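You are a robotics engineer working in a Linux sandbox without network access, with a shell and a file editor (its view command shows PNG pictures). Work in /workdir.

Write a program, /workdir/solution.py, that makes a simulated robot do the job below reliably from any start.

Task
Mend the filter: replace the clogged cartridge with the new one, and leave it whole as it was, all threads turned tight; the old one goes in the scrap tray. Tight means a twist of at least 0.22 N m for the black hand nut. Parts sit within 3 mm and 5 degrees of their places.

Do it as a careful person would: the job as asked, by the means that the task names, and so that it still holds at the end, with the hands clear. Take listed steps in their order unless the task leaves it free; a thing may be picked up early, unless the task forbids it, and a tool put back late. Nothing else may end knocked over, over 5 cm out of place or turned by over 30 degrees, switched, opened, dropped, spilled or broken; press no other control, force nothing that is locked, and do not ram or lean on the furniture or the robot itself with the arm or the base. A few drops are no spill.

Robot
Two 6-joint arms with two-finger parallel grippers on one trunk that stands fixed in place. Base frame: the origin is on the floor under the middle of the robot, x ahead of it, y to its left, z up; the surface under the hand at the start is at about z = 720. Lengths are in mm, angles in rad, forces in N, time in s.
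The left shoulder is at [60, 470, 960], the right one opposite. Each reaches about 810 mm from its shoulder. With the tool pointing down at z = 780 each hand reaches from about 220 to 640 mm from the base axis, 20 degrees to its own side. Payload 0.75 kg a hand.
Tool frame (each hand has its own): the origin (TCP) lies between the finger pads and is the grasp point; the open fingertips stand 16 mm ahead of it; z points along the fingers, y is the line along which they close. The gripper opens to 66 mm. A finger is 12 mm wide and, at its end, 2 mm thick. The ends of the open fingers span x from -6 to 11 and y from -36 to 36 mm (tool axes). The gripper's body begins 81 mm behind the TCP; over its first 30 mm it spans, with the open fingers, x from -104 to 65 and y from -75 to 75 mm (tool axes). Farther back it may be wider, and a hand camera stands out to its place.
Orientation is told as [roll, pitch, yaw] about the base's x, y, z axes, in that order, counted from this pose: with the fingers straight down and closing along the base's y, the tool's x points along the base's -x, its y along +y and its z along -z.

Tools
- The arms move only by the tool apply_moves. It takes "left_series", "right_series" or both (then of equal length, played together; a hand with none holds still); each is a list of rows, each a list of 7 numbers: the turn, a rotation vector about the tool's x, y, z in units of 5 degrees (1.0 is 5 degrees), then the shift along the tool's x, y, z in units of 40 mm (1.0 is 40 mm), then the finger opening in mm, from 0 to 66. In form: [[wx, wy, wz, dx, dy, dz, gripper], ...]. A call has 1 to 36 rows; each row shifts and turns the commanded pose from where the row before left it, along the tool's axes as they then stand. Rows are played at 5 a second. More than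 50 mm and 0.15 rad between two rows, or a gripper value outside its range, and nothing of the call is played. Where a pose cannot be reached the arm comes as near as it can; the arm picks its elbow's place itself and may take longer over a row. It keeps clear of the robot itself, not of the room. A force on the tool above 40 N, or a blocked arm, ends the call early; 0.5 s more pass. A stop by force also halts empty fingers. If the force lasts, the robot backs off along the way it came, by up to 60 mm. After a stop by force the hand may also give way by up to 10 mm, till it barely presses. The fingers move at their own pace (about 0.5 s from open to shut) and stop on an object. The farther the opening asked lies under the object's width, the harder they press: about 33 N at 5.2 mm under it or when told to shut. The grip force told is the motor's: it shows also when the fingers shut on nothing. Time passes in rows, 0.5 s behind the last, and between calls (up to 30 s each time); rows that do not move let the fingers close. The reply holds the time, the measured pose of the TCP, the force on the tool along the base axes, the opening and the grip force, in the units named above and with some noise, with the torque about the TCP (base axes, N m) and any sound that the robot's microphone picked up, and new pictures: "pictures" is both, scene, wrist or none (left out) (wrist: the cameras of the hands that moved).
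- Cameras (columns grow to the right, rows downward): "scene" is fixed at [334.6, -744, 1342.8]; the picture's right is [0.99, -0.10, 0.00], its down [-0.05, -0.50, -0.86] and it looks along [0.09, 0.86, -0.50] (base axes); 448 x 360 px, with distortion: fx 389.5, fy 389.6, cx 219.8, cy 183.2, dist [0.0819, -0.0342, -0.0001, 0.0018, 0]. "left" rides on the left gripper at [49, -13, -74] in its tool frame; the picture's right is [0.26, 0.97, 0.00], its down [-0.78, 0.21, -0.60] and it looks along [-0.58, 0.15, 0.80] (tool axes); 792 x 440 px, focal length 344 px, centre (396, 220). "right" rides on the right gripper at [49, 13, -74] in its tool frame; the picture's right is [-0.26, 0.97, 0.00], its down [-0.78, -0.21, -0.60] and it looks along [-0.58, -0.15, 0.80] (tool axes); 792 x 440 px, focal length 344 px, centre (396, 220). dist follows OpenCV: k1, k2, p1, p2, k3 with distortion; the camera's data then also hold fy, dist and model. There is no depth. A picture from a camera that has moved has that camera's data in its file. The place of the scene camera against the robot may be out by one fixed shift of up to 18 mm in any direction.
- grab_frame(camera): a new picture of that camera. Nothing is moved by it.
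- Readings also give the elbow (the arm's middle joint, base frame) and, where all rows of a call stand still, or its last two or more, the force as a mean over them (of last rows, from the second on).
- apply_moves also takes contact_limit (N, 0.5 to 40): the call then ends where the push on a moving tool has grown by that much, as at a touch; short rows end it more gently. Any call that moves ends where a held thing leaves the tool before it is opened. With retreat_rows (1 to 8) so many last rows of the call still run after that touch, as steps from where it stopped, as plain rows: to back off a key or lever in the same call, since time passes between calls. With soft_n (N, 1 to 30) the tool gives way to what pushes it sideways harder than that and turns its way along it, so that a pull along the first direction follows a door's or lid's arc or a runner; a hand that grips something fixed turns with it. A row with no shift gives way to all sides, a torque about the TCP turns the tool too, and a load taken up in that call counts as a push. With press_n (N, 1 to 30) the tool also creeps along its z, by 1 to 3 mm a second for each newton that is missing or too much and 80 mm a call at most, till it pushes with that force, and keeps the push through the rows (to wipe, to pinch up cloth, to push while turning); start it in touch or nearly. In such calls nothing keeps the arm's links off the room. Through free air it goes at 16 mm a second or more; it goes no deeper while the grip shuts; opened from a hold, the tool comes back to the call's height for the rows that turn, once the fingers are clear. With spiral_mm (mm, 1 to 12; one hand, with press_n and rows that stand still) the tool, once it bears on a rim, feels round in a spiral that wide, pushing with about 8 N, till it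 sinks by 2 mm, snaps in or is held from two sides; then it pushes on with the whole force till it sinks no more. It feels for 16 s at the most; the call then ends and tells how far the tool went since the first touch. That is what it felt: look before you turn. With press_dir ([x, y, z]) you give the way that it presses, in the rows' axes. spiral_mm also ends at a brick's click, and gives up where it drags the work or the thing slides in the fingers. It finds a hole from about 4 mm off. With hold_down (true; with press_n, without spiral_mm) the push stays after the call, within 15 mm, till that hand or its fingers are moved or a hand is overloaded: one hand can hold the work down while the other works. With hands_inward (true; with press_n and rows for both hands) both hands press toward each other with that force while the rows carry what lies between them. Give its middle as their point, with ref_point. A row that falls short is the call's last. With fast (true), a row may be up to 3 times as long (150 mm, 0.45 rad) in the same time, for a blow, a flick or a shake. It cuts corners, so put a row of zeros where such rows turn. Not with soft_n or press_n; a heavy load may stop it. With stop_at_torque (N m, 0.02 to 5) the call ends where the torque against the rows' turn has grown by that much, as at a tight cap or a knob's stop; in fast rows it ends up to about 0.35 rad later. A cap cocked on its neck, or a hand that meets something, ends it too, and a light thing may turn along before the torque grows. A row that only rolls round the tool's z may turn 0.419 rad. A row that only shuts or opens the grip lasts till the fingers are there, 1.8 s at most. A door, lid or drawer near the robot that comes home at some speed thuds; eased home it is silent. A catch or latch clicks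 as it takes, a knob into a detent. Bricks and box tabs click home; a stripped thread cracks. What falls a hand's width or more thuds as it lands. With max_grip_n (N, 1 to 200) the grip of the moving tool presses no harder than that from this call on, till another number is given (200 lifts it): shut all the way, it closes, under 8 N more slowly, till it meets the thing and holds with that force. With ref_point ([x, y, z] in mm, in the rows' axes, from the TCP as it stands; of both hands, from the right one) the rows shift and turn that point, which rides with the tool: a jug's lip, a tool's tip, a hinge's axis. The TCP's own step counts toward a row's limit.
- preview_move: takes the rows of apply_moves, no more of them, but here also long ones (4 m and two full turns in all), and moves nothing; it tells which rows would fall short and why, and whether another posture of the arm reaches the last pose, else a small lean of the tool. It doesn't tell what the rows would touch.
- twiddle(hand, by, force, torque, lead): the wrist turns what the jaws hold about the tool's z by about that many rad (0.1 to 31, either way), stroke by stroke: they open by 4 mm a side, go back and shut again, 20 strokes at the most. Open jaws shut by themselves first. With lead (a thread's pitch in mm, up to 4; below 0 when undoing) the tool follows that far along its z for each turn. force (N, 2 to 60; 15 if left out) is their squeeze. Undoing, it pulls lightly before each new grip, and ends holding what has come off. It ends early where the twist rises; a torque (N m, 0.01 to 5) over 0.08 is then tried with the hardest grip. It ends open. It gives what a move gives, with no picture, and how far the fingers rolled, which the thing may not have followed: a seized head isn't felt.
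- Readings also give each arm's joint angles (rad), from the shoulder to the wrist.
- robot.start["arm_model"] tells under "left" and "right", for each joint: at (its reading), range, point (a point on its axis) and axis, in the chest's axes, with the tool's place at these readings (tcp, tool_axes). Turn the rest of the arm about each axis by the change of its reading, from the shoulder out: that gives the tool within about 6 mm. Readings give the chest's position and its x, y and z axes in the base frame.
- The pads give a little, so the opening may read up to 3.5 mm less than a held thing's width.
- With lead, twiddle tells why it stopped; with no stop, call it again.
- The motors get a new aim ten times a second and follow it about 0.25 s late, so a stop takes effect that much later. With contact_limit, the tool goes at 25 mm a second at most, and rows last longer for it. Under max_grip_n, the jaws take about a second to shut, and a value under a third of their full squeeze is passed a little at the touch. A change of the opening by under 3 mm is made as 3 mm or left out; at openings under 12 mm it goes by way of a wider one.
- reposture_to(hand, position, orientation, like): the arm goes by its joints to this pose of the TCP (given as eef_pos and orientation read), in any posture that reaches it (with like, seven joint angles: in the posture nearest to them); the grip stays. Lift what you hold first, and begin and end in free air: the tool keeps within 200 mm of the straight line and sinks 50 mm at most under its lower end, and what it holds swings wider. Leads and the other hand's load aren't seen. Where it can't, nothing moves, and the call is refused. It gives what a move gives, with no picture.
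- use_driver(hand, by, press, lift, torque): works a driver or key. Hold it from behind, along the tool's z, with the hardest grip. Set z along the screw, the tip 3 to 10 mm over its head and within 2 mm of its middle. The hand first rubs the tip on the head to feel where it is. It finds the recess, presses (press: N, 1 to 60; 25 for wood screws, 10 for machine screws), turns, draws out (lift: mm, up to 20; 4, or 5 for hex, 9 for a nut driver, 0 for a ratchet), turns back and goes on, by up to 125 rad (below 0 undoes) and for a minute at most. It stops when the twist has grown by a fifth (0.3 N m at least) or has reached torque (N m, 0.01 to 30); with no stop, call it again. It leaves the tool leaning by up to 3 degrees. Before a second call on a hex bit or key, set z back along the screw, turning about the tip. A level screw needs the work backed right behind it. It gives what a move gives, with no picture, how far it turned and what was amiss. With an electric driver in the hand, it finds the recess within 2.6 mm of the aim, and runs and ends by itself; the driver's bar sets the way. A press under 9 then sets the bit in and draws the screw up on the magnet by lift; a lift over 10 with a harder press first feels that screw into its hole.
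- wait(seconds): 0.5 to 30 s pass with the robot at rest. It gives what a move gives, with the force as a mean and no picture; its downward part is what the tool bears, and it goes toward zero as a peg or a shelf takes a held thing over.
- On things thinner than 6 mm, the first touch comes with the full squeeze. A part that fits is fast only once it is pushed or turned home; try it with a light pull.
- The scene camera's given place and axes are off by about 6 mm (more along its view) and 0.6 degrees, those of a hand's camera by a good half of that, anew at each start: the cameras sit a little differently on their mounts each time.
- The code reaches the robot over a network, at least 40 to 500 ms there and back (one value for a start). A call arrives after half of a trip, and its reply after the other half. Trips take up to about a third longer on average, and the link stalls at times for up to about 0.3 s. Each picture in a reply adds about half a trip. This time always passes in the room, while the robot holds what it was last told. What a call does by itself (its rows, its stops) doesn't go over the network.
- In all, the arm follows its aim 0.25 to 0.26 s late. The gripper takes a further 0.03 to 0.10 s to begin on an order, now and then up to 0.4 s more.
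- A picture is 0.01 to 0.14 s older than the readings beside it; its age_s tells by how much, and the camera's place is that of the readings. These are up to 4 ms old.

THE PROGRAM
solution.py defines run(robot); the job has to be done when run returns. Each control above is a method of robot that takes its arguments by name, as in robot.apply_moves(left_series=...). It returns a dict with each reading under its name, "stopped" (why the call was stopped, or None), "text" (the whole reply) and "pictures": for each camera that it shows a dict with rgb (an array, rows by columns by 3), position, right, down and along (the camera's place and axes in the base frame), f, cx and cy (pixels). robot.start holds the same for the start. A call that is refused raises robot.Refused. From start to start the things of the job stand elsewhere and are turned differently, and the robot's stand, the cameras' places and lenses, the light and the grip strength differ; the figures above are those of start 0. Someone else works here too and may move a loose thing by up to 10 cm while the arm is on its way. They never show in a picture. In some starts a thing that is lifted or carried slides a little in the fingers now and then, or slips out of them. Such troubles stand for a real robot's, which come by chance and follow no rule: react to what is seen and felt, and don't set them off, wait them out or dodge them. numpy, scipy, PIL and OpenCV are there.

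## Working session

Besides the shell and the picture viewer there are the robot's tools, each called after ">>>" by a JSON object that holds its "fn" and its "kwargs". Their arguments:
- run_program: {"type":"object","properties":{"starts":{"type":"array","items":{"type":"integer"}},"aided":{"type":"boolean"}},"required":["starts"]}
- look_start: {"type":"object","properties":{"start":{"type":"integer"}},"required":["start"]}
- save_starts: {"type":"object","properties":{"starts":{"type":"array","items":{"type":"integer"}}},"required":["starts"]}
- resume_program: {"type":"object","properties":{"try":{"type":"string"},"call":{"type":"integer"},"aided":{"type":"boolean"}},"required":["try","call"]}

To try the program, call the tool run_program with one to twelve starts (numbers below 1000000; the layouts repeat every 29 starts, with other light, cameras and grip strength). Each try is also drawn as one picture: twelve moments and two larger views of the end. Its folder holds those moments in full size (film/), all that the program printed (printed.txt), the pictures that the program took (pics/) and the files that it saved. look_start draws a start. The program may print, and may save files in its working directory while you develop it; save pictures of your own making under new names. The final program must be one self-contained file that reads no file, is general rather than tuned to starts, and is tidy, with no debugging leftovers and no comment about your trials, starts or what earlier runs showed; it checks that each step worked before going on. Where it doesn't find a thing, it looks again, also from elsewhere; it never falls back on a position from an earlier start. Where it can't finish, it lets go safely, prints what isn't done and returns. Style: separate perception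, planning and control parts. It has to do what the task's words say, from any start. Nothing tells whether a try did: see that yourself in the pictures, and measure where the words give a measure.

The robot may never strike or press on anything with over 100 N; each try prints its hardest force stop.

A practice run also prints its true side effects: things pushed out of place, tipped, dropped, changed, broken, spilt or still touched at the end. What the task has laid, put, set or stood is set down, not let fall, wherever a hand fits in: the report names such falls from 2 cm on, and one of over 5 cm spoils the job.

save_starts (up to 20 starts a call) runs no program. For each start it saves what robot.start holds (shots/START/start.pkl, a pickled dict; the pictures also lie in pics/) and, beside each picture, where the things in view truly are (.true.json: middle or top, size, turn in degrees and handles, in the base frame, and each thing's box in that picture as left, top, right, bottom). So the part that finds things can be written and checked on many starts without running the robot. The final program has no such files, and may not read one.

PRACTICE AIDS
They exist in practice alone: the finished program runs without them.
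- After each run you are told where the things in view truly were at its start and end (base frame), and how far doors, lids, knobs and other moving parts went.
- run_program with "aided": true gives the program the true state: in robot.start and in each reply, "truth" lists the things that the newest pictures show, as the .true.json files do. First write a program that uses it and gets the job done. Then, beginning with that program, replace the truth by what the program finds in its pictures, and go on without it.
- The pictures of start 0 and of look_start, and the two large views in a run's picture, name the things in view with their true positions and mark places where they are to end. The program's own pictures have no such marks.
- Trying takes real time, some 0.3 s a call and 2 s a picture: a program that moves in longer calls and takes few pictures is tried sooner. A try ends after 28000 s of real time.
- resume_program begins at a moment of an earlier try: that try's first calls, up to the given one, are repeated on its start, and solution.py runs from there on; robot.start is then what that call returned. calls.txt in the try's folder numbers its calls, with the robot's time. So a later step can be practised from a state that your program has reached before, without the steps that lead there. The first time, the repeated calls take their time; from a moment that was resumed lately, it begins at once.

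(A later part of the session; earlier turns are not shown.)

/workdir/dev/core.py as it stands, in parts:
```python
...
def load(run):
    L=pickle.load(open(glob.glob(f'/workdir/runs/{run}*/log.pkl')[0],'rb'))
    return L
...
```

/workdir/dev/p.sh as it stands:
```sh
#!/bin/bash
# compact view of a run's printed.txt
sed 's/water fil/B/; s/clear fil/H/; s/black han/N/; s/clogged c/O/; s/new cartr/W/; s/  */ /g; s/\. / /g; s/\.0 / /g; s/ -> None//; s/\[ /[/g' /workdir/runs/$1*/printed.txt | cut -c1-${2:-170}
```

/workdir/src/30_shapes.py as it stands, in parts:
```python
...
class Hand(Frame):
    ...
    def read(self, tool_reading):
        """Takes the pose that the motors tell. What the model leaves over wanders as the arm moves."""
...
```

```bash
cd /workdir; python3 dev/tr.py 019_start55 285 380 | cut -c1-190
```

```text
285 r n4 roll 0.00 g66 pos [390.9 -345.8 773.6] F [1 1 0.] Tz -0.04 q5 0.06 gap 65.9 
286 r n6 roll -0.00 g66 pos [390.3 -345 748.6] F [-2 -0 -5.] Tz -0.06 q5 0.05 gap 65.9 
287 r n4 roll -0.00 g66 pos [389.9 -345.3 742 ] F [-5 -1 -4.] Tz -0.07 q5 0.05 gap 65.9 
288 r n2 roll 0.00 g0 pos [390.7 -344.3 742.2] F [-3 -1 0.] Tz -0.05 q5 0.04 gap 35.1 
289 r n6 roll -0.00 g0 pos [391.5 -344 789.1] F [-5 -2 -2.] Tz -0.02 q5 0.04 gap 35.1 
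290 look r rod [519.4 -231.2 720 ] y-68 t0 N [392 -345 780.] y-139 t0 H [520 -232 805.] y-68 t0 est [519.5 -236.4] y-68 nh -122.4
291 reposture_to
292 r n17 roll -0.09 g0 pos [520.4 -231.9 908.4] F [12 7 1.] Tz 0.00 q5 0.06 gap 34.8 
293 look r rod [519.4 -231.2 720 ] y-68 t0 N [521 -232 899.] y-136 t1 H [520 -232 805.] y-68 t0 est [519.5 -236.4] y-68 nh -122.4
294 reposture_to
295 l n20 roll 0.34 g66 pos [382.6 -58.7 1072.1] F [-0 1 -0.] Tz 0.00 q5 0.08 gap 65.9 
296 look l rod [519.4 -231.2 720 ] y-68 t0 N [521 -233 899.] y-136 t1 H [520 -232 805.] y-68 t0 est [519.5 -236.4] y-68 nh -122.4
297 r n12 roll -2.70 g0 pos [520.4 -232.7 909 ] F [9 6 1.] Tz -0.03 q5 -2.64 gap 34.8 
298 r n4 roll -0.00 g0 pos [520.1 -231.7 904.8] F [-4 -2 -2.] Tz 0.02 q5 -2.64 gap 34.8 
299 look r rod [519.4 -231.2 720 ] y-68 t0 N [519 -233 896.] y19 t1 H [520 -232 805.] y-68 t0 est [519.6 -236.5] y-68 nh -122.3
300 look l rod [519.4 -231.2 720 ] y-68 t0 N [519 -233 896.] y19 t1 H [520 -232 805.] y-68 t0 est [519.6 -236.5] y-68 nh -122.3
301 r n4 roll -0.00 g0 pos [518.2 -232 899.5] F [7 3 -0.] Tz 0.03 q5 -2.64 gap 34.8 
302 r n4 roll -0.00 g0 pos [517.8 -231.8 895 ] F [-6 -3 -5.] Tz 0.05 q5 -2.64 gap 34.8 
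303 r n4 roll -0.00 g0 pos [519.2 -232.6 895 ] F [-5 -2 0.] Tz 0.07 q5 -2.65 gap 34.8 
304 r n6 roll -0.00 g0 pos [518.9 -232.8 894.8] F [1 0 -0.] Tz 0.03 q5 -2.65 gap 34.8 
305 look r rod [518.1 -233.8 720 ] y-69 t0 N [518 -234 885.] y19 t1 H [517 -234 805.] y-67 t0 est [517.7 -238.6] y-70 nh -121.3
306 look l rod [518.1 -233.8 720 ] y-69 t0 N [518 -234 885.] y19 t1 H [517 -234 805.] y-67 t0 est [517.7 -238.6] y-70 nh -121.3
307 r n18 roll 5.20 g0 0.2 pos [518.1 -231.9 893.5] F [8 5 -3.] Tz 0.00 q5 2.55 gap 34.8 
308 r n2 roll 0.00 g52 pos [518.6 -233.3 893.4] F [5 2 -2.] Tz 0.04 q5 2.55 gap 51.8 
309 r n18 roll -5.11 g52 pos [518.9 -234.6 894 ] F [9 4 1.] Tz 0.02 q5 -2.56 gap 51.8 
310 look r rod [518.1 -232.8 720 ] y-69 t0 N [518 -233 883.] y81 t0 H [517 -233 805.] y-68 t0 est [517.5 -238.2] y-71 nh 6.4
311 r n4 roll -0.00 g52 pos [518.6 -233.7 894.1] F [13 7 0.] Tz 0.02 q5 -2.56 gap 51.8 
312 r n4 roll -0.00 g52 pos [517.8 -233.6 893.1] F [8 4 -1.] Tz 0.00 q5 -2.56 gap 51.8 
313 r n4 roll -0.00 g52 pos [517.4 -233.1 892 ] F [9 4 -1.] Tz 0.02 q5 -2.56 gap 51.8 
314 r n2 roll 0.00 g0 pos [516.2 -232.8 892.2] F [3 1 0.] Tz 0.05 q5 -2.56 gap 35.5 
315 r n18 roll 5.20 g0 0.15 pos [516.2 -233.4 891.1] F [6 3 0.] Tz 0.12 q5 2.63 gap 35.5 
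316 r n2 roll 0.00 g52 pos [516.1 -233.4 891.2] F [6 4 -3.] Tz 0.04 q5 2.64 gap 52.5 
317 r n18 roll -5.19 g52 pos [516 -233.7 891.5] F [6 4 -1.] Tz 0.02 q5 -2.55 gap 52.5 
318 look r rod [516.4 -233.2 720 ] y-68 t0 N [516 -234 882.] y143 t0 H [516 -234 805.] y-67 t0 est [516.4 -238.8] y-71 nh 5.7
319 r n2 roll 0.00 g0 pos [515.8 -232.9 891.5] F [11 6 2.] Tz -0.08 q5 -2.55 gap 35.5 
320 r n18 roll 5.20 g0 0.15 pos [515.5 -233.9 890 ] F [-1 0 0.] Tz 0.02 q5 2.65 gap 35.5 
321 r n2 roll 0.00 g52 pos [515.5 -233.8 890.2] F [-1 -1 -3.] Tz 0.01 q5 2.65 gap 51.4 
322 r n18 roll -5.20 g52 pos [515.2 -234 889.9] F [-2 -1 -3.] Tz -0.02 q5 -2.55 gap 51.4 
323 look r rod [515.1 -233.8 720 ] y-69 t0 N [516 -234 881.] y-154 t0 H [515 -235 805.] y-68 t0 est [515.4 -239.5] y-70 nh 4.9
324 r n2 roll 0.00 g0 pos [515 -233.5 890.1] F [4 1 -0.] Tz -0.02 q5 -2.55 gap 35.5 
325 r n18 roll 5.20 g0 0.15 pos [515.5 -234 889.7] F [3 2 3.] Tz -0.04 q5 0.89 gap 35.5 stopped in row 13 
326 r n2 roll 0.00 g52 pos [515.6 -234.2 889.6] F [1 1 1.] Tz -0.05 q5 0.89 gap 51.4 
327 reposture_to
328 r n14 roll -3.45 g52 pos [515.6 -234.2 889.9] F [-0 0 -3.] Tz 0.01 q5 -2.56 gap 51.4 
329 look r rod [514.7 -234.4 720 ] y-70 t0 N [515 -235 881.] y8 t0 H [514 -235 805.] y-69 t0 est [514.6 -240 ] y-71 nh 4.4
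330 r n2 roll 0.00 g0 pos [515.6 -234.1 890 ] F [14 8 2.] Tz 0.06 q5 -2.56 gap 34.8 
331 r n7 roll 0.15 g0 pos [515.8 -234.2 889.9] F [7 3 13.] Tz 0.03 q5 -2.42 gap 34.8 
332 r n8 roll 0.15 g0 pos [515.8 -234.3 889.8] F [-1 0 12.] Tz 0.05 q5 -2.27 gap 34.8 
333 r n8 roll 0.15 g0 pos [515.7 -234.4 889.8] F [4 2 13.] Tz 0.05 q5 -2.11 gap 34.8 
334 r n8 roll 0.15 g0 pos [515.7 -234.5 889.8] F [-2 -1 11.] Tz 0.05 q5 -1.97 gap 34.8 
335 r n8 roll 0.15 g0 pos [515.6 -234.5 889.7] F [-1 -1 12.] Tz 0.04 q5 -1.81 gap 34.8 
336 r n8 roll 0.15 g0 pos [515.3 -234.7 889.8] F [-1 -1 11.] Tz 0.03 q5 -1.66 gap 34.8 
337 r n8 roll 0.15 g0 pos [515.3 -234.7 889.8] F [-2 -2 11.] Tz 0.05 q5 -1.51 gap 34.8 
338 r n8 roll 0.15 g0 pos [515.2 -234.8 889.7] F [5 1 13.] Tz 0.03 q5 -1.36 gap 34.8 
339 r n8 roll 0.15 g0 pos [515.1 -234.8 889.7] F [-1 -1 11.] Tz 0.03 q5 -1.21 gap 34.8 
340 r n1 roll -0.00 g0 pos [515 -234.7 889.8] F [10 5 2.] Tz 0.02 q5 -1.21 gap 34.8 
341 look l rod [514.7 -234.4 720 ] y-70 t0 N [515 -235 880.] y-69 t0 H [515 -235 805.] y-69 t0 est [514.5 -239.4] y-70 nh 4.1
342 r n2 roll 0.00 g52 pos [515 -234.7 889.9] F [4 3 0.] Tz 0.01 q5 -1.21 gap 51.8 
343 r n9 roll -1.35 g52 pos [515.3 -234.6 890.5] F [2 0 -2.] Tz -0.02 q5 -2.56 gap 51.8 
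344 look r rod [514.7 -234.4 720 ] y-70 t0 N [515 -235 880.] y-69 t0 H [515 -235 805.] y-69 t0 est [514.6 -240 ] y-71 nh 4.1
345 r n2 roll 0.00 g0 pos [515.1 -234.1 890.6] F [2 1 0.] Tz 0.02 q5 -2.56 gap 35.5 
346 r n18 roll 5.19 g0 0.15 pos [515 -232.9 889.3] F [9 5 0.] Tz 0.04 q5 2.63 gap 35.5 
347 r n2 roll 0.00 g52 pos [514.9 -232.9 889.4] F [8 5 -1.] Tz 0.06 q5 2.64 gap 52.5 
348 r n18 roll -5.19 g52 pos [514.8 -232.9 889.8] F [0 -0 -2.] Tz 0.03 q5 -2.55 gap 52.5 
349 look r rod [515.4 -233 720 ] y-71 t0 N [515 -234 879.] y-6 t0 H [514 -235 805.] y-69 t0 est [514.5 -239.7] y-71 nh 3.1
350 r n2 roll 0.00 g0 pos [514.8 -233.5 890 ] F [-9 -5 -0.] Tz 0.04 q5 -2.55 gap 35.5 
351 r n18 roll 5.20 g0 0.15 pos [514.9 -232.9 888.8] F [9 6 -0.] Tz -0.01 q5 2.65 gap 35.5 
352 r n2 roll 0.00 g52 pos [514.8 -232.9 888.9] F [8 5 -1.] Tz 0.02 q5 2.65 gap 51.8 
353 r n18 roll -5.20 g52 pos [513.9 -232.9 887.7] F [-3 -2 -3.] Tz 0.01 q5 -2.55 gap 51.8 
354 look r rod [514.4 -233 720 ] y-71 t0 N [515 -234 878.] y56 t0 H [515 -234 805.] y-70 t0 est [514.7 -239.2] y-72 nh 2.0
355 r n4 roll 0.00 g52 pos [515.5 -233.1 887.2] F [8 4 -1.] Tz -0.03 q5 -2.55 gap 51.8 
356 r n2 roll 0.00 g0 pos [515.4 -233 887.2] F [9 5 -0.] Tz -0.02 q5 -2.55 gap 35.5 
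357 r n18 roll 5.20 g0 0.15 pos [514.8 -232.5 886.3] F [4 2 -0.] Tz 0.04 q5 2.64 gap 35.5 
358 r n2 roll 0.00 g52 pos [514.8 -232.5 886.4] F [4 2 -0.] Tz 0.03 q5 2.65 gap 51.8 
359 r n18 roll -5.20 g52 pos [515 -232.6 886.7] F [-2 0 -2.] Tz -0.08 q5 -2.55 gap 51.8 
360 look r rod [514.4 -233 720 ] y-71 t0 N [515 -234 877.] y119 t0 H [515 -234 805.] y-70 t0 est [514.7 -238.9] y-72 nh 1.0
361 r n2 roll 0.00 g0 pos [515.1 -232.8 886.8] F [11 6 2.] Tz 0.00 q5 -2.55 gap 35.5 
362 r n36 roll 4.02 g0 0.12 pos [512.9 -230.4 884.1] F [2 2 6.] Tz 0.33 q5 1.43 gap 35.1 
363 r n13 roll 1.18 g0 0.12 pos [514.2 -232.9 884 ] F [-7 -3 2.] Tz -0.35 q5 1.49 gap 35.1 stopped in row 3 (
364 r n2 roll 0.00 g52 pos [514.3 -233.2 883.9] F [2 0 2.] Tz -0.01 q5 1.48 gap 52.2 
365 reposture_to
366 r n15 roll -4.03 g52 pos [514.1 -233.5 883.8] F [8 5 -1.] Tz 0.03 q5 -2.55 gap 52.2 
367 look r rod [515.6 -234.2 720 ] y-142 t0 N [515 -235 877.] y-95 t0 H [514 -234 805.] y-140 t0 est [514.4 -239 ] y-69 nh 0.1
368 r n4 roll -0.00 g52 pos [514.5 -233.9 883.5] F [13 7 -1.] Tz -0.03 q5 -2.55 gap 52.2 
369 r n4 roll -0.00 g52 pos [514.6 -233.9 885.6] F [13 7 1.] Tz 0.01 q5 -2.55 gap 52.2 
370 r n2 roll 0.00 g0 pos [514.4 -233.7 885.7] F [-2 -1 0.] Tz 0.03 q5 -2.55 gap 35.5 
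371 r n7 roll 0.15 g0 pos [514.4 -233.5 885.3] F [-4 -4 7.] Tz 0.72 q5 -2.47 gap 35.5 
372 r n1 roll -0.07 g0 pos [514.4 -233.5 885.4] F [16 9 2.] Tz -0.06 q5 -2.46 gap 35.5 
373 look l rod [514.7 -234.3 720 ] y-144 t0 N [515 -234 877.] y-97 t0 H [514 -234 805.] y-142 t0 est [514.2 -239 ] y-67 nh 0.1
374 r n1 roll 0.00 g0 pos [514.3 -233.5 885.4] F [15 9 1.] Tz -0.03 q5 -2.46 gap 35.5 
375 r n2 roll 0.00 g66 pos [513.6 -233.9 885.2] F [11 6 0.] Tz 0.03 q5 -2.46 gap 65.5 
376 r n6 roll 0.00 g66 pos [512.4 -234.6 923.8] F [1 1 -2.] Tz 0.03 q5 -2.46 gap 65.5 
377 look r rod [514.7 -234.3 720 ] y-144 t0 N [515 -234 877.] y-97 t0 H [514 -234 805.] y-142 t0 est [513.8 -238.9] y-65 nh 0.0
378 l n20 roll -0.34 g66 pos [264.7 328.4 1058.9] F [-3 1 -1.] Tz 0.00 q5 0.02 gap 65.9 
379 r n24 roll 2.37 g66 pos [270.2 -319.3 1063.7] F [-1 1 4.] Tz -0.01 q5 0.04 gap 65.5 
```

```bash
cd /workdir; python3 - <<'E'
exec(open('/workdir/dev/core.py').read())
L=load('019_start55')
for i in (325,362,363):
    print(i,L[i][2]['stopped']); print(L[i][2].get('text','')[:400])
R=np.array(L[362][1]['right_series']); print(R[:6].round(3))
R=np.array(L[325][1]['right_series']); print(R[:6].round(3))
E
dev/p.sh 019_start54 150 | wc -l; python3 dev/tr.py 019_start54 0 700 | grep look | grep rod | awk '{print $1,$3,$5,$6,$7,$8,$9,$10}' | awk '{k=int($3/4)" "int($4/4); if(k!=p)print; p=k}' | head -80
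```

```text
325 stopped in row 13 (right hand): the torque grew by the amount asked; the commanded pose is now the measured one
clock: 622.5
left_eef_pos: [382.8, -58.8, 1072.6]
left_orientation: [0.011, -0.616, -0.971]
left_ft_force: [0.1, -0.5, 0.0]
left_wrist_torque: [-0.02, 0.02, -0.01]
left_finger_gap: 65.9
left_finger_force: 0.0
left_joint angles: [1.038, 0.557, 0.0, 0.836, -0.056, 1.134, 0.079]
left_elbow: [166.0, 290.0, 1183.0]
right_eef_pos: [515.5, -234.0, 889.7]
right_orientation: [-0.01, -0.011, -0.403]
right_f
362 None
clock: 714.4
left_eef_pos: [382.8, -58.8, 1072.8]
left_orientation: [0.011, -0.616, -0.971]
left_ft_force: [0.4, 0.7, -0.1]
left_wrist_torque: [0.0, 0.03, -0.01]
left_finger_gap: 65.9
left_finger_force: 0.1
left_joint angles: [1.038, 0.557, 0.0, 0.838, -0.056, 1.134, 0.079]
left_elbow: [166.0, 290.0, 1183.0]
right_eef_pos: [512.9, -230.4, 884.1]
right_orientation: [-0.002, -0.021, -0.926]
right_ft
363 stopped in row 3 (right hand): the torque grew by the amount asked; the commanded pose is now the measured one
clock: 715.5
left_eef_pos: [382.8, -58.8, 1072.8]
left_orientation: [0.011, -0.616, -0.971]
left_ft_force: [0.8, -0.2, 0.5]
left_wrist_torque: [-0.03, -0.04, -0.03]
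left_finger_gap: 65.9
left_finger_force: 0.1
left_joint angles: [1.038, 0.557, 0.0, 0.838, -0.056, 1.134, 0.079]
left_elbow: [166.0, 290.0, 1183.0]
right_eef_pos: [514.2, -232.9, 884.0]
right_orientation: [-0.002, -0.023, -0.991]
right
[[-0.2 -0.2  0.  -0.1  0.   0.3  0. ]
 [-0.  -0.   0.   0.   0.   0.   0. ]
 [ 0.  -0.   1.4  0.   0.   0.   0. ]
 [ 0.  -0.   1.4  0.   0.   0.   0. ]
 [ 0.  -0.   1.4  0.   0.   0.   0. ]
 [ 0.  -0.   1.4  0.   0.   0.   0. ]]
[[-0.1 -0.2 -0.  -0.1  0.   0.3  0. ]
 [ 0.   0.  -0.   0.   0.   0.   0. ]
 [ 0.  -0.   4.6  0.   0.   0.   0. ]
 [ 0.  -0.   4.6  0.   0.   0.   0. ]
 [-0.  -0.   4.6  0.   0.   0.   0. ]
 [-0.  -0.   4.6  0.   0.   0.   0. ]]
455
2 l [392.1 -69 720 ] y-107 t0
296 r [393.7 -74.8 720 ] y-100 t0
303 r [401.5 -79.8 720 ] y-105 t0
310 r [413.9 -87.5 720 ] y-112 t0
319 r [430 -95.8 720 ] y-123 t0
399 r [431.8 -97.1 720 ] y-124 t0
441 r [447.6 -103.6 720 ] y-134 t0
522 r [448.9 -105.4 720 ] y-136 t0
534 r [450.2 -109.3 720 ] y-138 t0
549 r [451.4 -112.3 720 ] y-140 t0
562 r [452.6 -116.2 720 ] y-142 t0
644 r [452.9 -120.6 720 ] y16 t0
683 r [446.8 -116.5 720 ] y-91 t0
```

```bash
cd /workdir; python3 dev/tr.py 019_start54 272 330 | cut -c1-170; python3 dev/tr.py 019_start54 430 445 | cut -c1-170
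```

```text
272 r n4 roll -0.00 g66 pos [520.4 -51.4 798 ] F [-6 -6 -0.] Tz -0.03 q5 0.00 gap 66.0 
273 r n2 roll 0.00 g0 pos [520.7 -51 798.1] F [-9 -8 0.] Tz -0.03 q5 0.00 gap 43.2 
274 r n7 roll -0.00 g0 pos [519.4 -51.9 834.8] F [4 3 -5.] Tz -0.04 q5 0.01 gap 43.2 
275 look r rod [388.3 -71.9 720 ] y-97 t0 N [477 -311 733.] y-180 t0 H [407 -453 779.] y-149 t0 est [394.5 -76.6] y-97 nh 576.0
276 r n17 roll -0.17 g0 pos [387.2 -74.7 963.2] F [3 4 -1.] Tz 0.00 q5 -0.05 gap 43.2 
277 look r rod [388.3 -71.9 720 ] y-97 t0 N [477 -311 733.] y-180 t0 H [407 -453 779.] y-149 t0 est [394.5 -76.6] y-97 nh 576.0
278 l n12 roll 0.36 g66 pos [235.2 120.1 968.6] F [1 -5 -3.] Tz -0.02 q5 0.36 gap 66.0 
279 look l rod [388.3 -71.9 720 ] y-97 t0 N [477 -311 733.] y-180 t0 H [407 -453 779.] y-149 t0 est [394.6 -76.7] y-97 nh 576.0
280 r n4 roll -0.00 g0 pos [388.9 -74.9 960.5] F [-4 -2 -4.] Tz 0.01 q5 -0.06 gap 43.2 
281 look r rod [388.3 -71.9 720 ] y-97 t0 N [477 -311 733.] y-180 t0 H [407 -453 779.] y-149 t0 est [394.6 -76.7] y-97 nh 576.0
282 look l rod [388.3 -71.9 720 ] y-97 t0 N [477 -311 733.] y-180 t0 H [407 -453 779.] y-149 t0 est [394.6 -76.7] y-97 nh 576.0
283 r n4 roll -0.00 g0 pos [388.7 -75.3 960.8] F [-4 -4 -3.] Tz 0.03 q5 -0.06 gap 43.2 
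284 r n4 roll -0.00 g0 pos [389.1 -75.8 961.1] F [-4 -5 -4.] Tz -0.01 q5 -0.06 gap 43.2 
285 r n4 roll -0.00 g0 pos [389.2 -75.2 953.2] F [-7 -8 -5.] Tz 0.00 q5 -0.07 gap 43.2 
286 r n4 roll 0.00 g0 pos [389.8 -76.2 943.5] F [-6 -7 -5.] Tz 0.01 q5 -0.06 gap 43.2 
287 r n4 roll 0.00 g0 pos [389.2 -76.3 933.5] F [-7 -8 -4.] Tz 0.02 q5 -0.06 gap 43.2 
288 r n10 roll 0.01 g0 pos [389 -75.8 856 ] F [2 2 -2.] Tz 0.03 q5 -0.07 gap 43.2 
289 look r rod [388.3 -71.9 720 ] y-97 t0 N [477 -311 733.] y-180 t0 H [407 -453 779.] y-149 t0 est [394.5 -76.7] y-97 nh 576.0
290 look l rod [388.3 -71.9 720 ] y-97 t0 N [477 -311 733.] y-180 t0 H [407 -453 779.] y-149 t0 est [406.9 -91.9] y-97 nh 576.0
291 r n4 roll -0.00 g0 pos [395.6 -84.2 854.5] F [8 12 -2.] Tz 0.06 q5 -0.12 gap 43.2 
292 r n4 roll 0.00 g0 pos [395.1 -85 855 ] F [-4 -0 -5.] Tz -0.05 q5 -0.12 gap 43.2 
293 r n4 roll 0.00 g0 pos [395.6 -85 855.4] F [0 5 -6.] Tz -0.09 q5 -0.12 gap 43.2 
294 r n4 roll 0.00 g0 pos [395.8 -84.9 855.7] F [-0 4 -5.] Tz -0.02 q5 -0.12 gap 43.2 
295 r n4 roll -0.00 g0 pos [396 -85 856.] F [0 4 -6.] Tz 0.01 q5 -0.11 gap 43.2 
296 look r rod [393.7 -74.8 720 ] y-100 t0 N [477 -311 733.] y-180 t0 H [407 -453 779.] y-149 t0 est [399.2 -80.4] y-100 nh 576.0
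297 look l rod [393.7 -74.8 720 ] y-100 t0 N [477 -311 733.] y-180 t0 H [407 -453 779.] y-149 t0 est [412.5 -96 ] y-100 nh 576.0
298 r n4 roll 0.02 g0 pos [398.6 -86 856.9] F [1 6 -4.] Tz -0.03 q5 -0.11 gap 43.2 
299 r n4 roll -0.03 g0 pos [401.8 -88.7 858.1] F [-4 -1 -6.] Tz -0.02 q5 -0.15 gap 43.2 
300 r n4 roll 0.01 g0 pos [402.7 -89 858.5] F [4 8 -2.] Tz 0.04 q5 -0.14 gap 43.2 
301 r n4 roll 0.01 g0 pos [403.2 -89.8 858.9] F [-3 -0 -6.] Tz -0.08 q5 -0.14 gap 43.2 
302 r n4 roll 0.01 g0 pos [403.4 -90.1 859.2] F [-3 0 -5.] Tz -0.08 q5 -0.14 gap 43.2 
303 look r rod [401.5 -79.8 720 ] y-105 t0 N [477 -311 733.] y-180 t0 H [407 -453 779.] y-149 t0 est [408.5 -84.3] y-105 nh 576.0
304 look l rod [401.5 -79.8 720 ] y-105 t0 N [477 -311 733.] y-180 t0 H [407 -453 779.] y-149 t0 est [422.9 -101.1] y-106 nh 576.0
305 r n4 roll -0.02 g0 pos [415.5 -96.9 861.4] F [-8 -6 -4.] Tz -0.05 q5 -0.17 gap 43.2 
306 r n4 roll 0.00 g0 pos [415.1 -96.6 859.4] F [-8 -4 -3.] Tz -0.11 q5 -0.17 gap 43.2 
307 r n4 roll 0.01 g0 pos [416.2 -96.5 859.7] F [4 6 -2.] Tz 0.00 q5 -0.17 gap 43.2 
308 r n4 roll -0.00 g0 pos [416.3 -96.7 859.8] F [-2 1 -5.] Tz -0.11 q5 -0.16 gap 43.2 
309 r n4 roll 0.01 g0 pos [416.4 -96.9 859.9] F [-2 -1 -4.] Tz -0.07 q5 -0.16 gap 43.2 
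310 look r rod [413.9 -87.5 720 ] y-112 t0 N [477 -311 733.] y-180 t0 H [407 -453 779.] y-149 t0 est [419.8 -92.7] y-112 nh 576.0
311 look l rod [413.9 -87.5 720 ] y-112 t0 N [477 -311 733.] y-180 t0 H [407 -453 779.] y-149 t0 est [435.7 -108.6] y-112 nh 576.0
312 r n4 roll -0.01 g0 pos [429.9 -105.2 860.5] F [-1 0 -4.] Tz -0.10 q5 -0.20 gap 43.2 
313 r n4 roll 0.01 g0 pos [429.7 -104.8 860.1] F [-2 2 -2.] Tz -0.02 q5 -0.20 gap 43.2 
314 r n4 roll 0.00 g0 pos [429.9 -104.9 860.2] F [1 3 -3.] Tz -0.07 q5 -0.19 gap 43.2 
315 r n4 roll 0.00 g0 pos [430 -105.1 860.3] F [3 5 -5.] Tz -0.04 q5 -0.19 gap 43.2 
316 r n4 roll 0.00 g0 pos [430.1 -105.3 860.5] F [3 5 -2.] Tz 0.06 q5 -0.20 gap 43.2 
317 r n4 roll -0.01 g0 pos [430.9 -105.6 859.3] F [-5 -3 -4.] Tz -0.04 q5 -0.19 gap 43.2 
318 r n6 roll -0.00 g0 pos [430.2 -105.6 856.9] F [-0 3 -5.] Tz -0.01 q5 -0.19 gap 43.2 
319 look r rod [430 -95.8 720 ] y-123 t0 N [477 -311 733.] y-180 t0 H [407 -453 779.] y-149 t0 est [435.9 -101.8] y-123 nh 576.0
320 look l rod [430 -95.8 720 ] y-123 t0 N [477 -311 733.] y-180 t0 H [407 -453 779.] y-149 t0 est [435.8 -101.8] y-123 nh 576.0
321 r n4 roll -0.00 g0 pos [433.8 -104.5 858.5] F [-6 -6 -3.] Tz -0.06 q5 -0.17 gap 43.2 
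322 look r rod [430 -95.8 720 ] y-123 t0 N [477 -311 733.] y-180 t0 H [407 -453 779.] y-149 t0 est [435.8 -101.8] y-123 nh 576.0
323 look l rod [430 -95.8 720 ] y-123 t0 N [477 -311 733.] y-180 t0 H [407 -453 779.] y-149 t0 est [435.8 -101.8] y-123 nh 576.0
324 r n4 roll -0.00 g0 pos [434.2 -104.1 859.2] F [1 -0 -3.] Tz -0.03 q5 -0.17 gap 43.2 
325 r n4 roll 0.00 g0 pos [433.7 -103.2 859.3] F [0 -0 -2.] Tz -0.02 q5 -0.17 gap 43.2 
326 r n4 roll 0.00 g0 pos [433.4 -102.9 859.5] F [1 2 -2.] Tz -0.03 q5 -0.17 gap 43.2 
327 r n4 roll 0.00 g0 pos [433 -102.4 859.5] F [0 -0 -2.] Tz -0.01 q5 -0.17 gap 43.2 
328 r n4 roll 0.00 g0 pos [432.7 -102.2 859.4] F [-0 -0 -2.] Tz 0.02 q5 -0.17 gap 43.2 
329 look r rod [430 -95.8 720 ] y-123 t0 N [477 -311 733.] y-180 t0 H [407 -453 779.] y-149 t0 est [435.7 -101.7] y-123 nh 576.0
430 r n4 roll 0.01 g0 pos [444.3 -106.6 863.1] F [-7 -1 -3.] Tz 0.00 q5 -0.09 gap 58.2 
431 r n4 roll -0.01 g0 pos [443.6 -106.2 861.8] F [-5 2 -2.] Tz -0.09 q5 -0.09 gap 58.2 
432 r n4 roll 0.02 g0 pos [444 -107.5 861.8] F [-2 3 -2.] Tz 0.02 q5 -0.09 gap 58.2 
433 r n4 roll -0.02 g0 pos [445 -107.8 862 ] F [-4 2 -3.] Tz -0.12 q5 -0.09 gap 58.2 
434 look r rod [439.3 -99.7 720 ] y-129 t0 N [477 -311 733.] y-180 t0 H [444 -103 829.] y-102 t1 est [445.8 -105.3] y-129 nh 576.0
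435 look l rod [439.3 -99.7 720 ] y-129 t0 N [477 -311 733.] y-180 t0 H [444 -104 829.] y-102 t1 est [460 -116.7] y-130 nh 576.0
436 r n4 roll 0.02 g0 pos [452.6 -112.9 862.5] F [-3 0 -3.] Tz -0.06 q5 -0.09 gap 58.2 
437 r n4 roll 0.00 g0 pos [452.5 -113.1 862.5] F [4 6 -2.] Tz -0.08 q5 -0.08 gap 58.2 
438 r n4 roll 0.00 g0 pos [452.3 -113.8 862.2] F [-1 2 -1.] Tz -0.10 q5 -0.09 gap 58.2 
439 r n4 roll -0.03 g0 pos [451.5 -113.7 862.2] F [-4 1 -2.] Tz -0.05 q5 -0.11 gap 58.2 
440 r n4 roll 0.01 g0 pos [451.7 -113.6 862.3] F [4 6 -1.] Tz -0.01 q5 -0.11 gap 58.2 
441 look r rod [447.6 -103.6 720 ] y-134 t0 N [477 -311 733.] y-180 t0 H [451 -109 830.] y-102 t1 est [453.5 -110 ] y-134 nh 576.0
442 look l rod [447.6 -103.6 720 ] y-134 t0 N [477 -311 733.] y-180 t0 H [451 -109 830.] y-102 t1 est [453.8 -109.6] y-134 nh 576.0
443 r n4 roll -0.01 g0 pos [451.8 -110.3 861.4] F [5 6 -0.] Tz 0.11 q5 -0.09 gap 58.2 
444 r n4 roll -0.01 g0 pos [451.3 -111.4 861 ] F [-6 -4 -4.] Tz -0.05 q5 -0.09 gap 58.2 
```

```bash
cd /workdir; cat src/40_perception.py
```

```text
# ======================================================================================
# Perception, part 2: fitting outlines to pictures
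# ======================================================================================

def sample(image, pixels):
    pixels = pixels.astype(np.float32)
    return cv2.remap(image, pixels[..., 0], pixels[..., 1], cv2.INTER_LINEAR, borderMode=cv2.BORDER_REPLICATE)


class View:
    """A picture of a hand's camera, with a likelihood map for each colour."""

    def __init__(self, picture, hand, wood):
        self.hand, self.focal = hand, picture["f"]
        self.centre = np.array([picture["cx"], picture["cy"]]) - 0.5
        self.image = cv2.GaussianBlur(picture["rgb"].astype(np.float32), (0, 0), 0.7)
        red, green, blue = np.moveaxis(np.log(self.image + 6), 2, 0)
        tints = np.dstack([blue - green, red - green, green])
        woody = (np.abs(tints[..., 0] + 0.57) < 0.17) & (np.abs(tints[..., 1] - 0.2) < 0.13) & (green > 4.2)
        self.wood = np.median(tints[woody], axis=0) if woody.mean() > 0.08 else wood
        scores = np.array([-0.5 * (((tints - np.float32(self.wood + mean)) / np.float32(sigma)) ** 2).sum(2)
                           for mean, sigma in COLOURS.values()])
        scores = np.exp(scores - scores.max(0))
        self.maps = dict(zip(COLOURS, scores / scores.sum(0)))
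        self.maps["shade"] = np.clip(1.4 * (self.wood[2] - green) + 0.2, 0, 1).astype(np.float32)
        self.aim()
        self.mask_fingers()

    def aim(self):
        self.camera = self.hand.camera.pose()

    def project(self, points):
        local = apply(inverse(self.camera), points)
        return local[..., :2] / np.maximum(local[..., 2:], 1) * self.focal + self.centre, local[..., 2]

    def mask_fingers(self):
        covered = np.zeros(self.image.shape[:2], np.uint8)
        for side in (1, -1):
            corners = finger_points(np.vstack([FINGER_TIP, FINGER_ROOT]), self.hand.gap, side)
            pixels = self.project(apply(self.hand.pose(), corners))[0]
            cv2.fillConvexPoly(covered, cv2.convexHull(np.int32(np.clip(pixels, -5000, 5000))), 1)
        self.clear = cv2.dilate(covered, np.ones((11, 11), np.uint8)) == 0

    def shows(self, pixels, past_fingers=True):
        """Which pixels lie in the picture and are not covered by the hand's own fingers."""
        size = np.array(self.clear.shape[::-1])
        inside = ((pixels > 4) & (pixels < size - 5)).all(-1)
        column, row = np.moveaxis(np.clip(pixels, 0, size - 1).astype(int), -1, 0)
        return inside & self.clear[row, column] if past_fingers else inside

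    def trace(self, corners):
        """Points along a convex chain of corners, a few pixels apart, and the normals in the picture."""
        pixels = self.project(corners)[0]
        steps = np.diff(pixels, axis=0)
        lengths = np.linalg.norm(steps, axis=1) + 1e-9
        ends = np.cumsum(lengths)
        along = np.arange(1, ends[-1], max(3.5, ends[-1] / 300))
        k = np.searchsorted(ends, along)
        share = 1 - (ends[k] - along) / lengths[k]
        normals = steps[k, ::-1] * [1, -1] / lengths[k, None]
        normals *= np.sign(((pixels[k] - pixels.mean(0)) * normals).sum(1))[:, None]
        return corners[k] + (corners[k + 1] - corners[k]) * share[:, None], normals

    def profiles(self, image, pixels, normals, offsets):
        line = pixels[:, None] + normals[:, None] * offsets[:, None]
        tangents = (normals[:, ::-1] * [-1, 1])[:, None]
        return sum(sample(image, line + tangents * aside) for aside in (-1.3, 0, 1.3)) / 3

    def edges(self, pixels, normals, colour, reach):
        """How far along each normal the colour ends, and how well that shows (0 to 1).

        Glare can take the colour off a surface, so close to the expected place any sharp step counts in part.
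        """
        if reach > 3:
            offsets = np.arange(-reach - 2.0, reach + 2.1)
            values = self.profiles(self.maps[colour], pixels, normals, offsets)
            slopes, offsets = values[:, :-4] - values[:, 4:], offsets[2:-2]
            found = slopes.max(1) > 0.3
        else:
            offsets = np.arange(-reach - 2.0, reach + 2.1, 0.5)
            values = self.profiles(self.image, pixels, normals, offsets)
            contrast = values[:, offsets < -1.5].mean(1) - values[:, offsets > 1.5].mean(1)
            values = (values * contrast[:, None]).sum(2)
            slopes, offsets = values[:, :-2] - values[:, 2:], offsets[1:-1]
            sides = self.profiles(self.maps[colour], pixels, normals, np.array([-5.0, -3, 3, 5]))
            strength = (contrast ** 2).sum(1)
            coloured = sides[:, :2].max(1) - sides[:, 2:].min(1) > 0.35
            found = np.maximum(coloured & (strength > 12 ** 2), 0.6 * ((strength > 25 ** 2) & (slopes.max(1) > 0.25 * strength)))
        weighted = slopes * np.exp(-0.5 * (offsets / reach) ** 2)
        best = np.clip(weighted.argmax(1), 1, len(offsets) - 2)
        before, peak, after = (slopes[np.arange(len(best)), best + k] for k in (-1, 0, 1))
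        fraction = np.clip((before - after) / (2 * np.minimum(before - 2 * peak + after, -1e-6)), -1, 1)
        distances = offsets[best] + fraction * (offsets[1] - offsets[0])
        return distances, found * (np.abs(distances) < reach)


class Fit:
    """Moves the estimate so that the outlines of some things lie on the edges in a view."""

    REACHES = (20, 14, 10, 7, 5, 4, 3, 2, 2)

    def __init__(self, view, things, others):
        self.view, self.things, self.others = view, things, others
        self.count, self.support, self.surprise = 0, 0.0, 0.0

    def arcs(self):
        """The visible stretches of outline: (thing, colour, points, pixels, normals)."""
        view, result = self.view, []
        view.aim()
        solids = [(other, inverse(other.pose()), other.parts) for other in self.others if other is not view.hand]
        for thing in self.things:
            for points, normals, part in thing.outline(view):
                pixels = view.project(points)[0]
                seen = view.shows(pixels, past_fingers=thing is not view.hand)
                for other, frame, solid in solids if thing is not view.hand else []:
                    eye, local = apply(frame, view.camera[:3, 3]), apply(frame, points)
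                    for piece in solid:
                        if piece is not part and seen.any():
                            seen[seen] = ~piece.hides(eye, local[seen], -0.7 if other in self.things else 1.5)
                if seen.sum() > 2:
                    result.append((thing, part.colour, points[seen], pixels[seen], normals[seen]))
        return result

    def gradients(self, points, normals):
        """How each point's distance along its normal changes with a small motion of the thing."""
        local = apply(inverse(self.view.camera), points)
        slope = np.c_[normals, -(normals * local[:, :2]).sum(1) / local[:, 2]] * self.view.focal / local[:, 2:]
        slope = slope @ self.view.camera[:3, :3].T
        return np.c_[slope, np.cross(points, slope)]

    def jacobian(self, thing):
        return thing.jacobian() - self.view.hand.camera.jacobian()

    def uncertainty(self, arcs):
        """Three standard deviations of the outline's place, in pixels."""
        worst = 0.0
        for thing, _, points, _, normals in arcs:
            rows = self.gradients(points[::3], normals[::3]) @ self.jacobian(thing)
            worst = max(worst, ((rows @ thing.belief.covariance) * rows).sum(1).max())
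        return 3 * np.sqrt(worst)

    def best_shift(self, arcs, reach):
        steps = np.arange(-reach, reach + 1.0, 2)
        shifts = np.dstack(np.meshgrid(steps, steps)).reshape(-1, 1, 2)
        score = 0
        for _, colour, _, pixels, normals in arcs:
            image = self.view.maps[colour]
            contrast = sample(image, pixels - 3 * normals + shifts) - sample(image, pixels + 3 * normals + shifts)
            score = score + contrast.sum(1) / np.sqrt(len(pixels))
        return shifts[np.argmax(score * (1 - 0.2 * (shifts ** 2).sum((1, 2)) / reach ** 2)), 0]

    def measure(self, stage):
        reach, shift = stage
        size = 6 * len(self.things)
        information, pull, hits = np.zeros((size, size)), np.zeros(size), []
        for thing, colour, points, pixels, normals in self.arcs():
            if shift is None:
                distances, found = self.view.edges(pixels, normals, colour, reach)
                scale = max(0.6, reach / 4)
                weights = found ** 2 / (1 + (distances / (2 * scale if reach > 3 else scale)) ** 2) / (2 * scale) ** 2
                hits.append(found * (np.abs(distances) < 1.2))
            else:
                distances, weights = normals @ shift, np.full(len(points), 0.01)
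            rows = self.gradients(points, normals)
            common = rows.T @ weights / (weights.sum() + 1 / 0.35 ** 2)  # blur widens a whole outline alike
            own = slice(6 * self.things.index(thing), 6 * self.things.index(thing) + 6)
            information[own, own] += rows.T @ (rows * weights[:, None]) - np.outer(common, rows.T @ weights)
            pull[own] += rows.T @ (weights * distances) - common * (weights @ distances)
        self.count = sum(map(len, hits))
        self.support = sum(map(np.sum, hits)) / max(self.count, 1)
        return np.vstack([self.jacobian(thing) for thing in self.things]), information, pull

    def run(self, least_support=0.5, reach=None):
        """True if the things show where they are believed to be; None if too little of them can show."""
        belief, hand = self.view.hand.belief, self.view.hand
        saved = belief.save()
        hand.camera.reset(hand.mount, pose(), spread(0.15, 0.0012))
        arcs = self.arcs()
        if sum(len(arc[2]) for arc in arcs) < 20:
            return None
        reach = reach or np.clip(self.uncertainty(arcs), 4, 50)
        stages = [(r, None) for r in self.REACHES if r <= reach]
        if reach > 8:
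            stages = [(reach, self.best_shift(arcs, reach))] + stages
        self.surprise = belief.update(self.measure, stages)
        if self.count >= 20 and self.support >= least_support and self.surprise < 6:
            return True
        belief.restore(saved)
        self.view.aim()
        return False


def stances(thing):
    """The turns in which a thing may stand on the table."""
    count, span = {"base": (24, 2 * np.pi), "tray": (10, np.pi), "nut": (3, np.pi / 3)}.get(thing.name, (1, 0))
    return [pose(UP * TABLE, UP * span * k / count) for k in range(count)]


def colour_patches(group):
    """Points, in the first thing's frame, at which a colour should show: in the parts, and round the foot."""
    root, patches = group[0], []
    for thing in group:
        for part in thing.parts:
            if part.colour:
                middle, picked = part.points.mean(0), part.points[np.arange(16) * 37 % len(part.points)]
                inner = middle + (picked - middle) * np.tile([[0.6], [0.85]], (8, 1))
                patches.append((apply(inverse(root.pose()) @ thing.pose(), inner), part.colour))
    foot = np.vstack([part.points for part in root.parts if part.colour])
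    apron = (foot[(foot @ SIDES[:16].T).argmax(0)] + 12 * SIDES[:16]) * [1, 1, 0]
    return patches + [(apron, "wood")]


def candidates(view, group, near, radius, count=4):
    """The poses on the table at which the picture best has the colours of a thing and what it carries."""
    steps = np.arange(-radius, radius + 1, 7.0)
    grid = np.stack(np.meshgrid(near[0] + steps, near[1] + steps, [0.0]), -1).reshape(-1, 3)
    grid = grid[(grid[:, 0] > 200) & view.shows(view.project(grid + UP * (TABLE + 20))[0])]
    patches, turns = colour_patches(group), stances(group[0])
    scores = np.zeros((len(turns), len(grid)))
    for score, turn in zip(scores, turns):
        alive = np.arange(len(grid))
        for points, colour in patches:
            if len(alive):
                pixels = view.project(grid[alive, None] + apply(turn, points))[0]
                seen = view.shows(pixels)
                match = (sample(view.maps[colour], pixels) * seen).sum(1) / np.maximum(seen.sum(1), 1)
                score[alive] += seen.mean(1) * np.log((0.1 + match) / 0.4)
                alive = alive[score[alive] > -1.0]
    result = []
    while len(result) < count and scores.size and scores.max() > 0.6:
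        turn, place = np.unravel_index(scores.argmax(), scores.shape)
        result.append(pose(grid[place]) @ turns[turn])
        scores[:, np.linalg.norm(grid - grid[place], axis=1) < 25] = 0
    return result


class Scene:
    """What is known of the things and the hands, kept up to date from pictures."""

    ON_TABLE = np.array([1.0, 1.0, 0.0, 0.0, 0.0, 1.0])

    def __init__(self):
        self.belief = Belief()
        self.hands = {side: Hand(self.belief, side) for side in HANDS}
        self.things = {name: Thing(self.belief, name) for name in SHAPES}
        self.wood = {side: np.array([-0.54, 0.2, 4.95]) for side in HANDS}
        self.cells = np.stack(np.meshgrid(np.arange(180, 760, 10.0), np.arange(-560, 480, 10.0), [TABLE]), -1)[:, :, 0]
        self.bare = np.zeros(self.cells.shape[:2], bool)
        base = self.things["base"]
        for name, height in SEATS.items():
            if name != "new cartridge":
                self.things[name].reset(base, pose(UP * height), spread((0.5, 0.5, 0.2), (0.002, 0.002, 0.05)))

    def solids(self):
        return [thing for thing in self.things.values() if thing.known] + list(self.hands.values())

    def group(self, thing):
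        """A thing together with what it carries."""
        return [thing] + [other for other in self.things.values() if other.parent is thing]

    def root(self, thing):
        """What a thing stands on or in; the thing itself if that is the table."""
        return thing.parent if isinstance(thing.parent, Thing) else thing

    def load(self, hand):
        return next((thing for thing in self.things.values() if thing.parent is hand), None)

    def forget(self, thing):
        """Keeps of a thing's place only that it is likely to be on the table nearby."""
        thing.reset(None, pose(np.r_[thing.position()[:2], TABLE]), spread(0, 0))
        for member in self.group(thing):
            member.known = False

    def view(self, side, picture):
        hand = self.hands[side]
        axes = Rotation.from_matrix(np.array([picture["right"], picture["down"], picture["along"]]).T)
        hand.read(pose(picture["position"], axes.as_matrix()) @ inverse(CAMERA_MOUNT[side]))
        hand.camera.reset(hand.mount, pose(), spread(0, 0))
        view = View(picture, hand, self.wood[side])
        self.wood[side] = view.wood
        return view

    def fit(self, view, things, **options):
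        return Fit(view, things, self.solids()).run(**options)

    def fit_fingers(self, view):
        found = self.fit(view, [view.hand])
        view.mask_fingers()
        return found

    def search(self, view, thing, near=(500, -50), radius=520):
        """Looks for a thing that stands somewhere on the table."""
        group, saved = self.group(thing), self.belief.save()
        known, best = thing.known, (0.0, saved)
        for member in group:
            member.known = True
        for guess in candidates(view, group, near, radius):
            thing.reset(None, guess, self.ON_TABLE * spread(40, 0.3))
            fit = Fit(view, group, self.solids())
            if fit.run(least_support=0.6, reach=20) and fit.support * np.sqrt(fit.count) > best[0]:
                best = (fit.support * np.sqrt(fit.count), self.belief.save())
            self.belief.restore(saved)
            view.aim()
        self.belief.restore(best[1])
        view.aim()
        for member in group:
            member.known = known or best[0] > 0
        return bool(best[0] > 0)

    def check(self, view, thing):
        """Fits a thing where it is believed to be or, if it fits better there, to where it has slid or been moved."""
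        group, before = self.group(thing), self.belief.save()
        fit = Fit(view, group, self.solids())
        found = fit.run(least_support=0.4)
        if found is None or found and fit.support > 0.62:
            return found
        after = self.belief.save()
        self.belief.restore(before)
        thing.loosen(spread(5, 0.08) if thing.parent else self.ON_TABLE * spread(10, 0.1))
        if self.fit(view, group, least_support=max(0.6, fit.support + 0.12)):
            return True
        self.belief.restore(after)
        view.aim()
        return found or (thing.parent is None and fit.support < 0.3 and self.search(view, thing, thing.position(), 130))

    def observe(self, view):
        """Checks every known thing against a view. Returns those that showed."""
        seen = []
        for thing in self.things.values():
            if thing.known and not isinstance(thing.parent, Thing) and self.check(view, thing):
                seen += self.group(thing)
        if seen:
            pixels = view.project(self.cells)[0]
            self.bare |= view.shows(pixels) & (sample(view.maps["wood"], pixels) > 0.7)
        return seen
```

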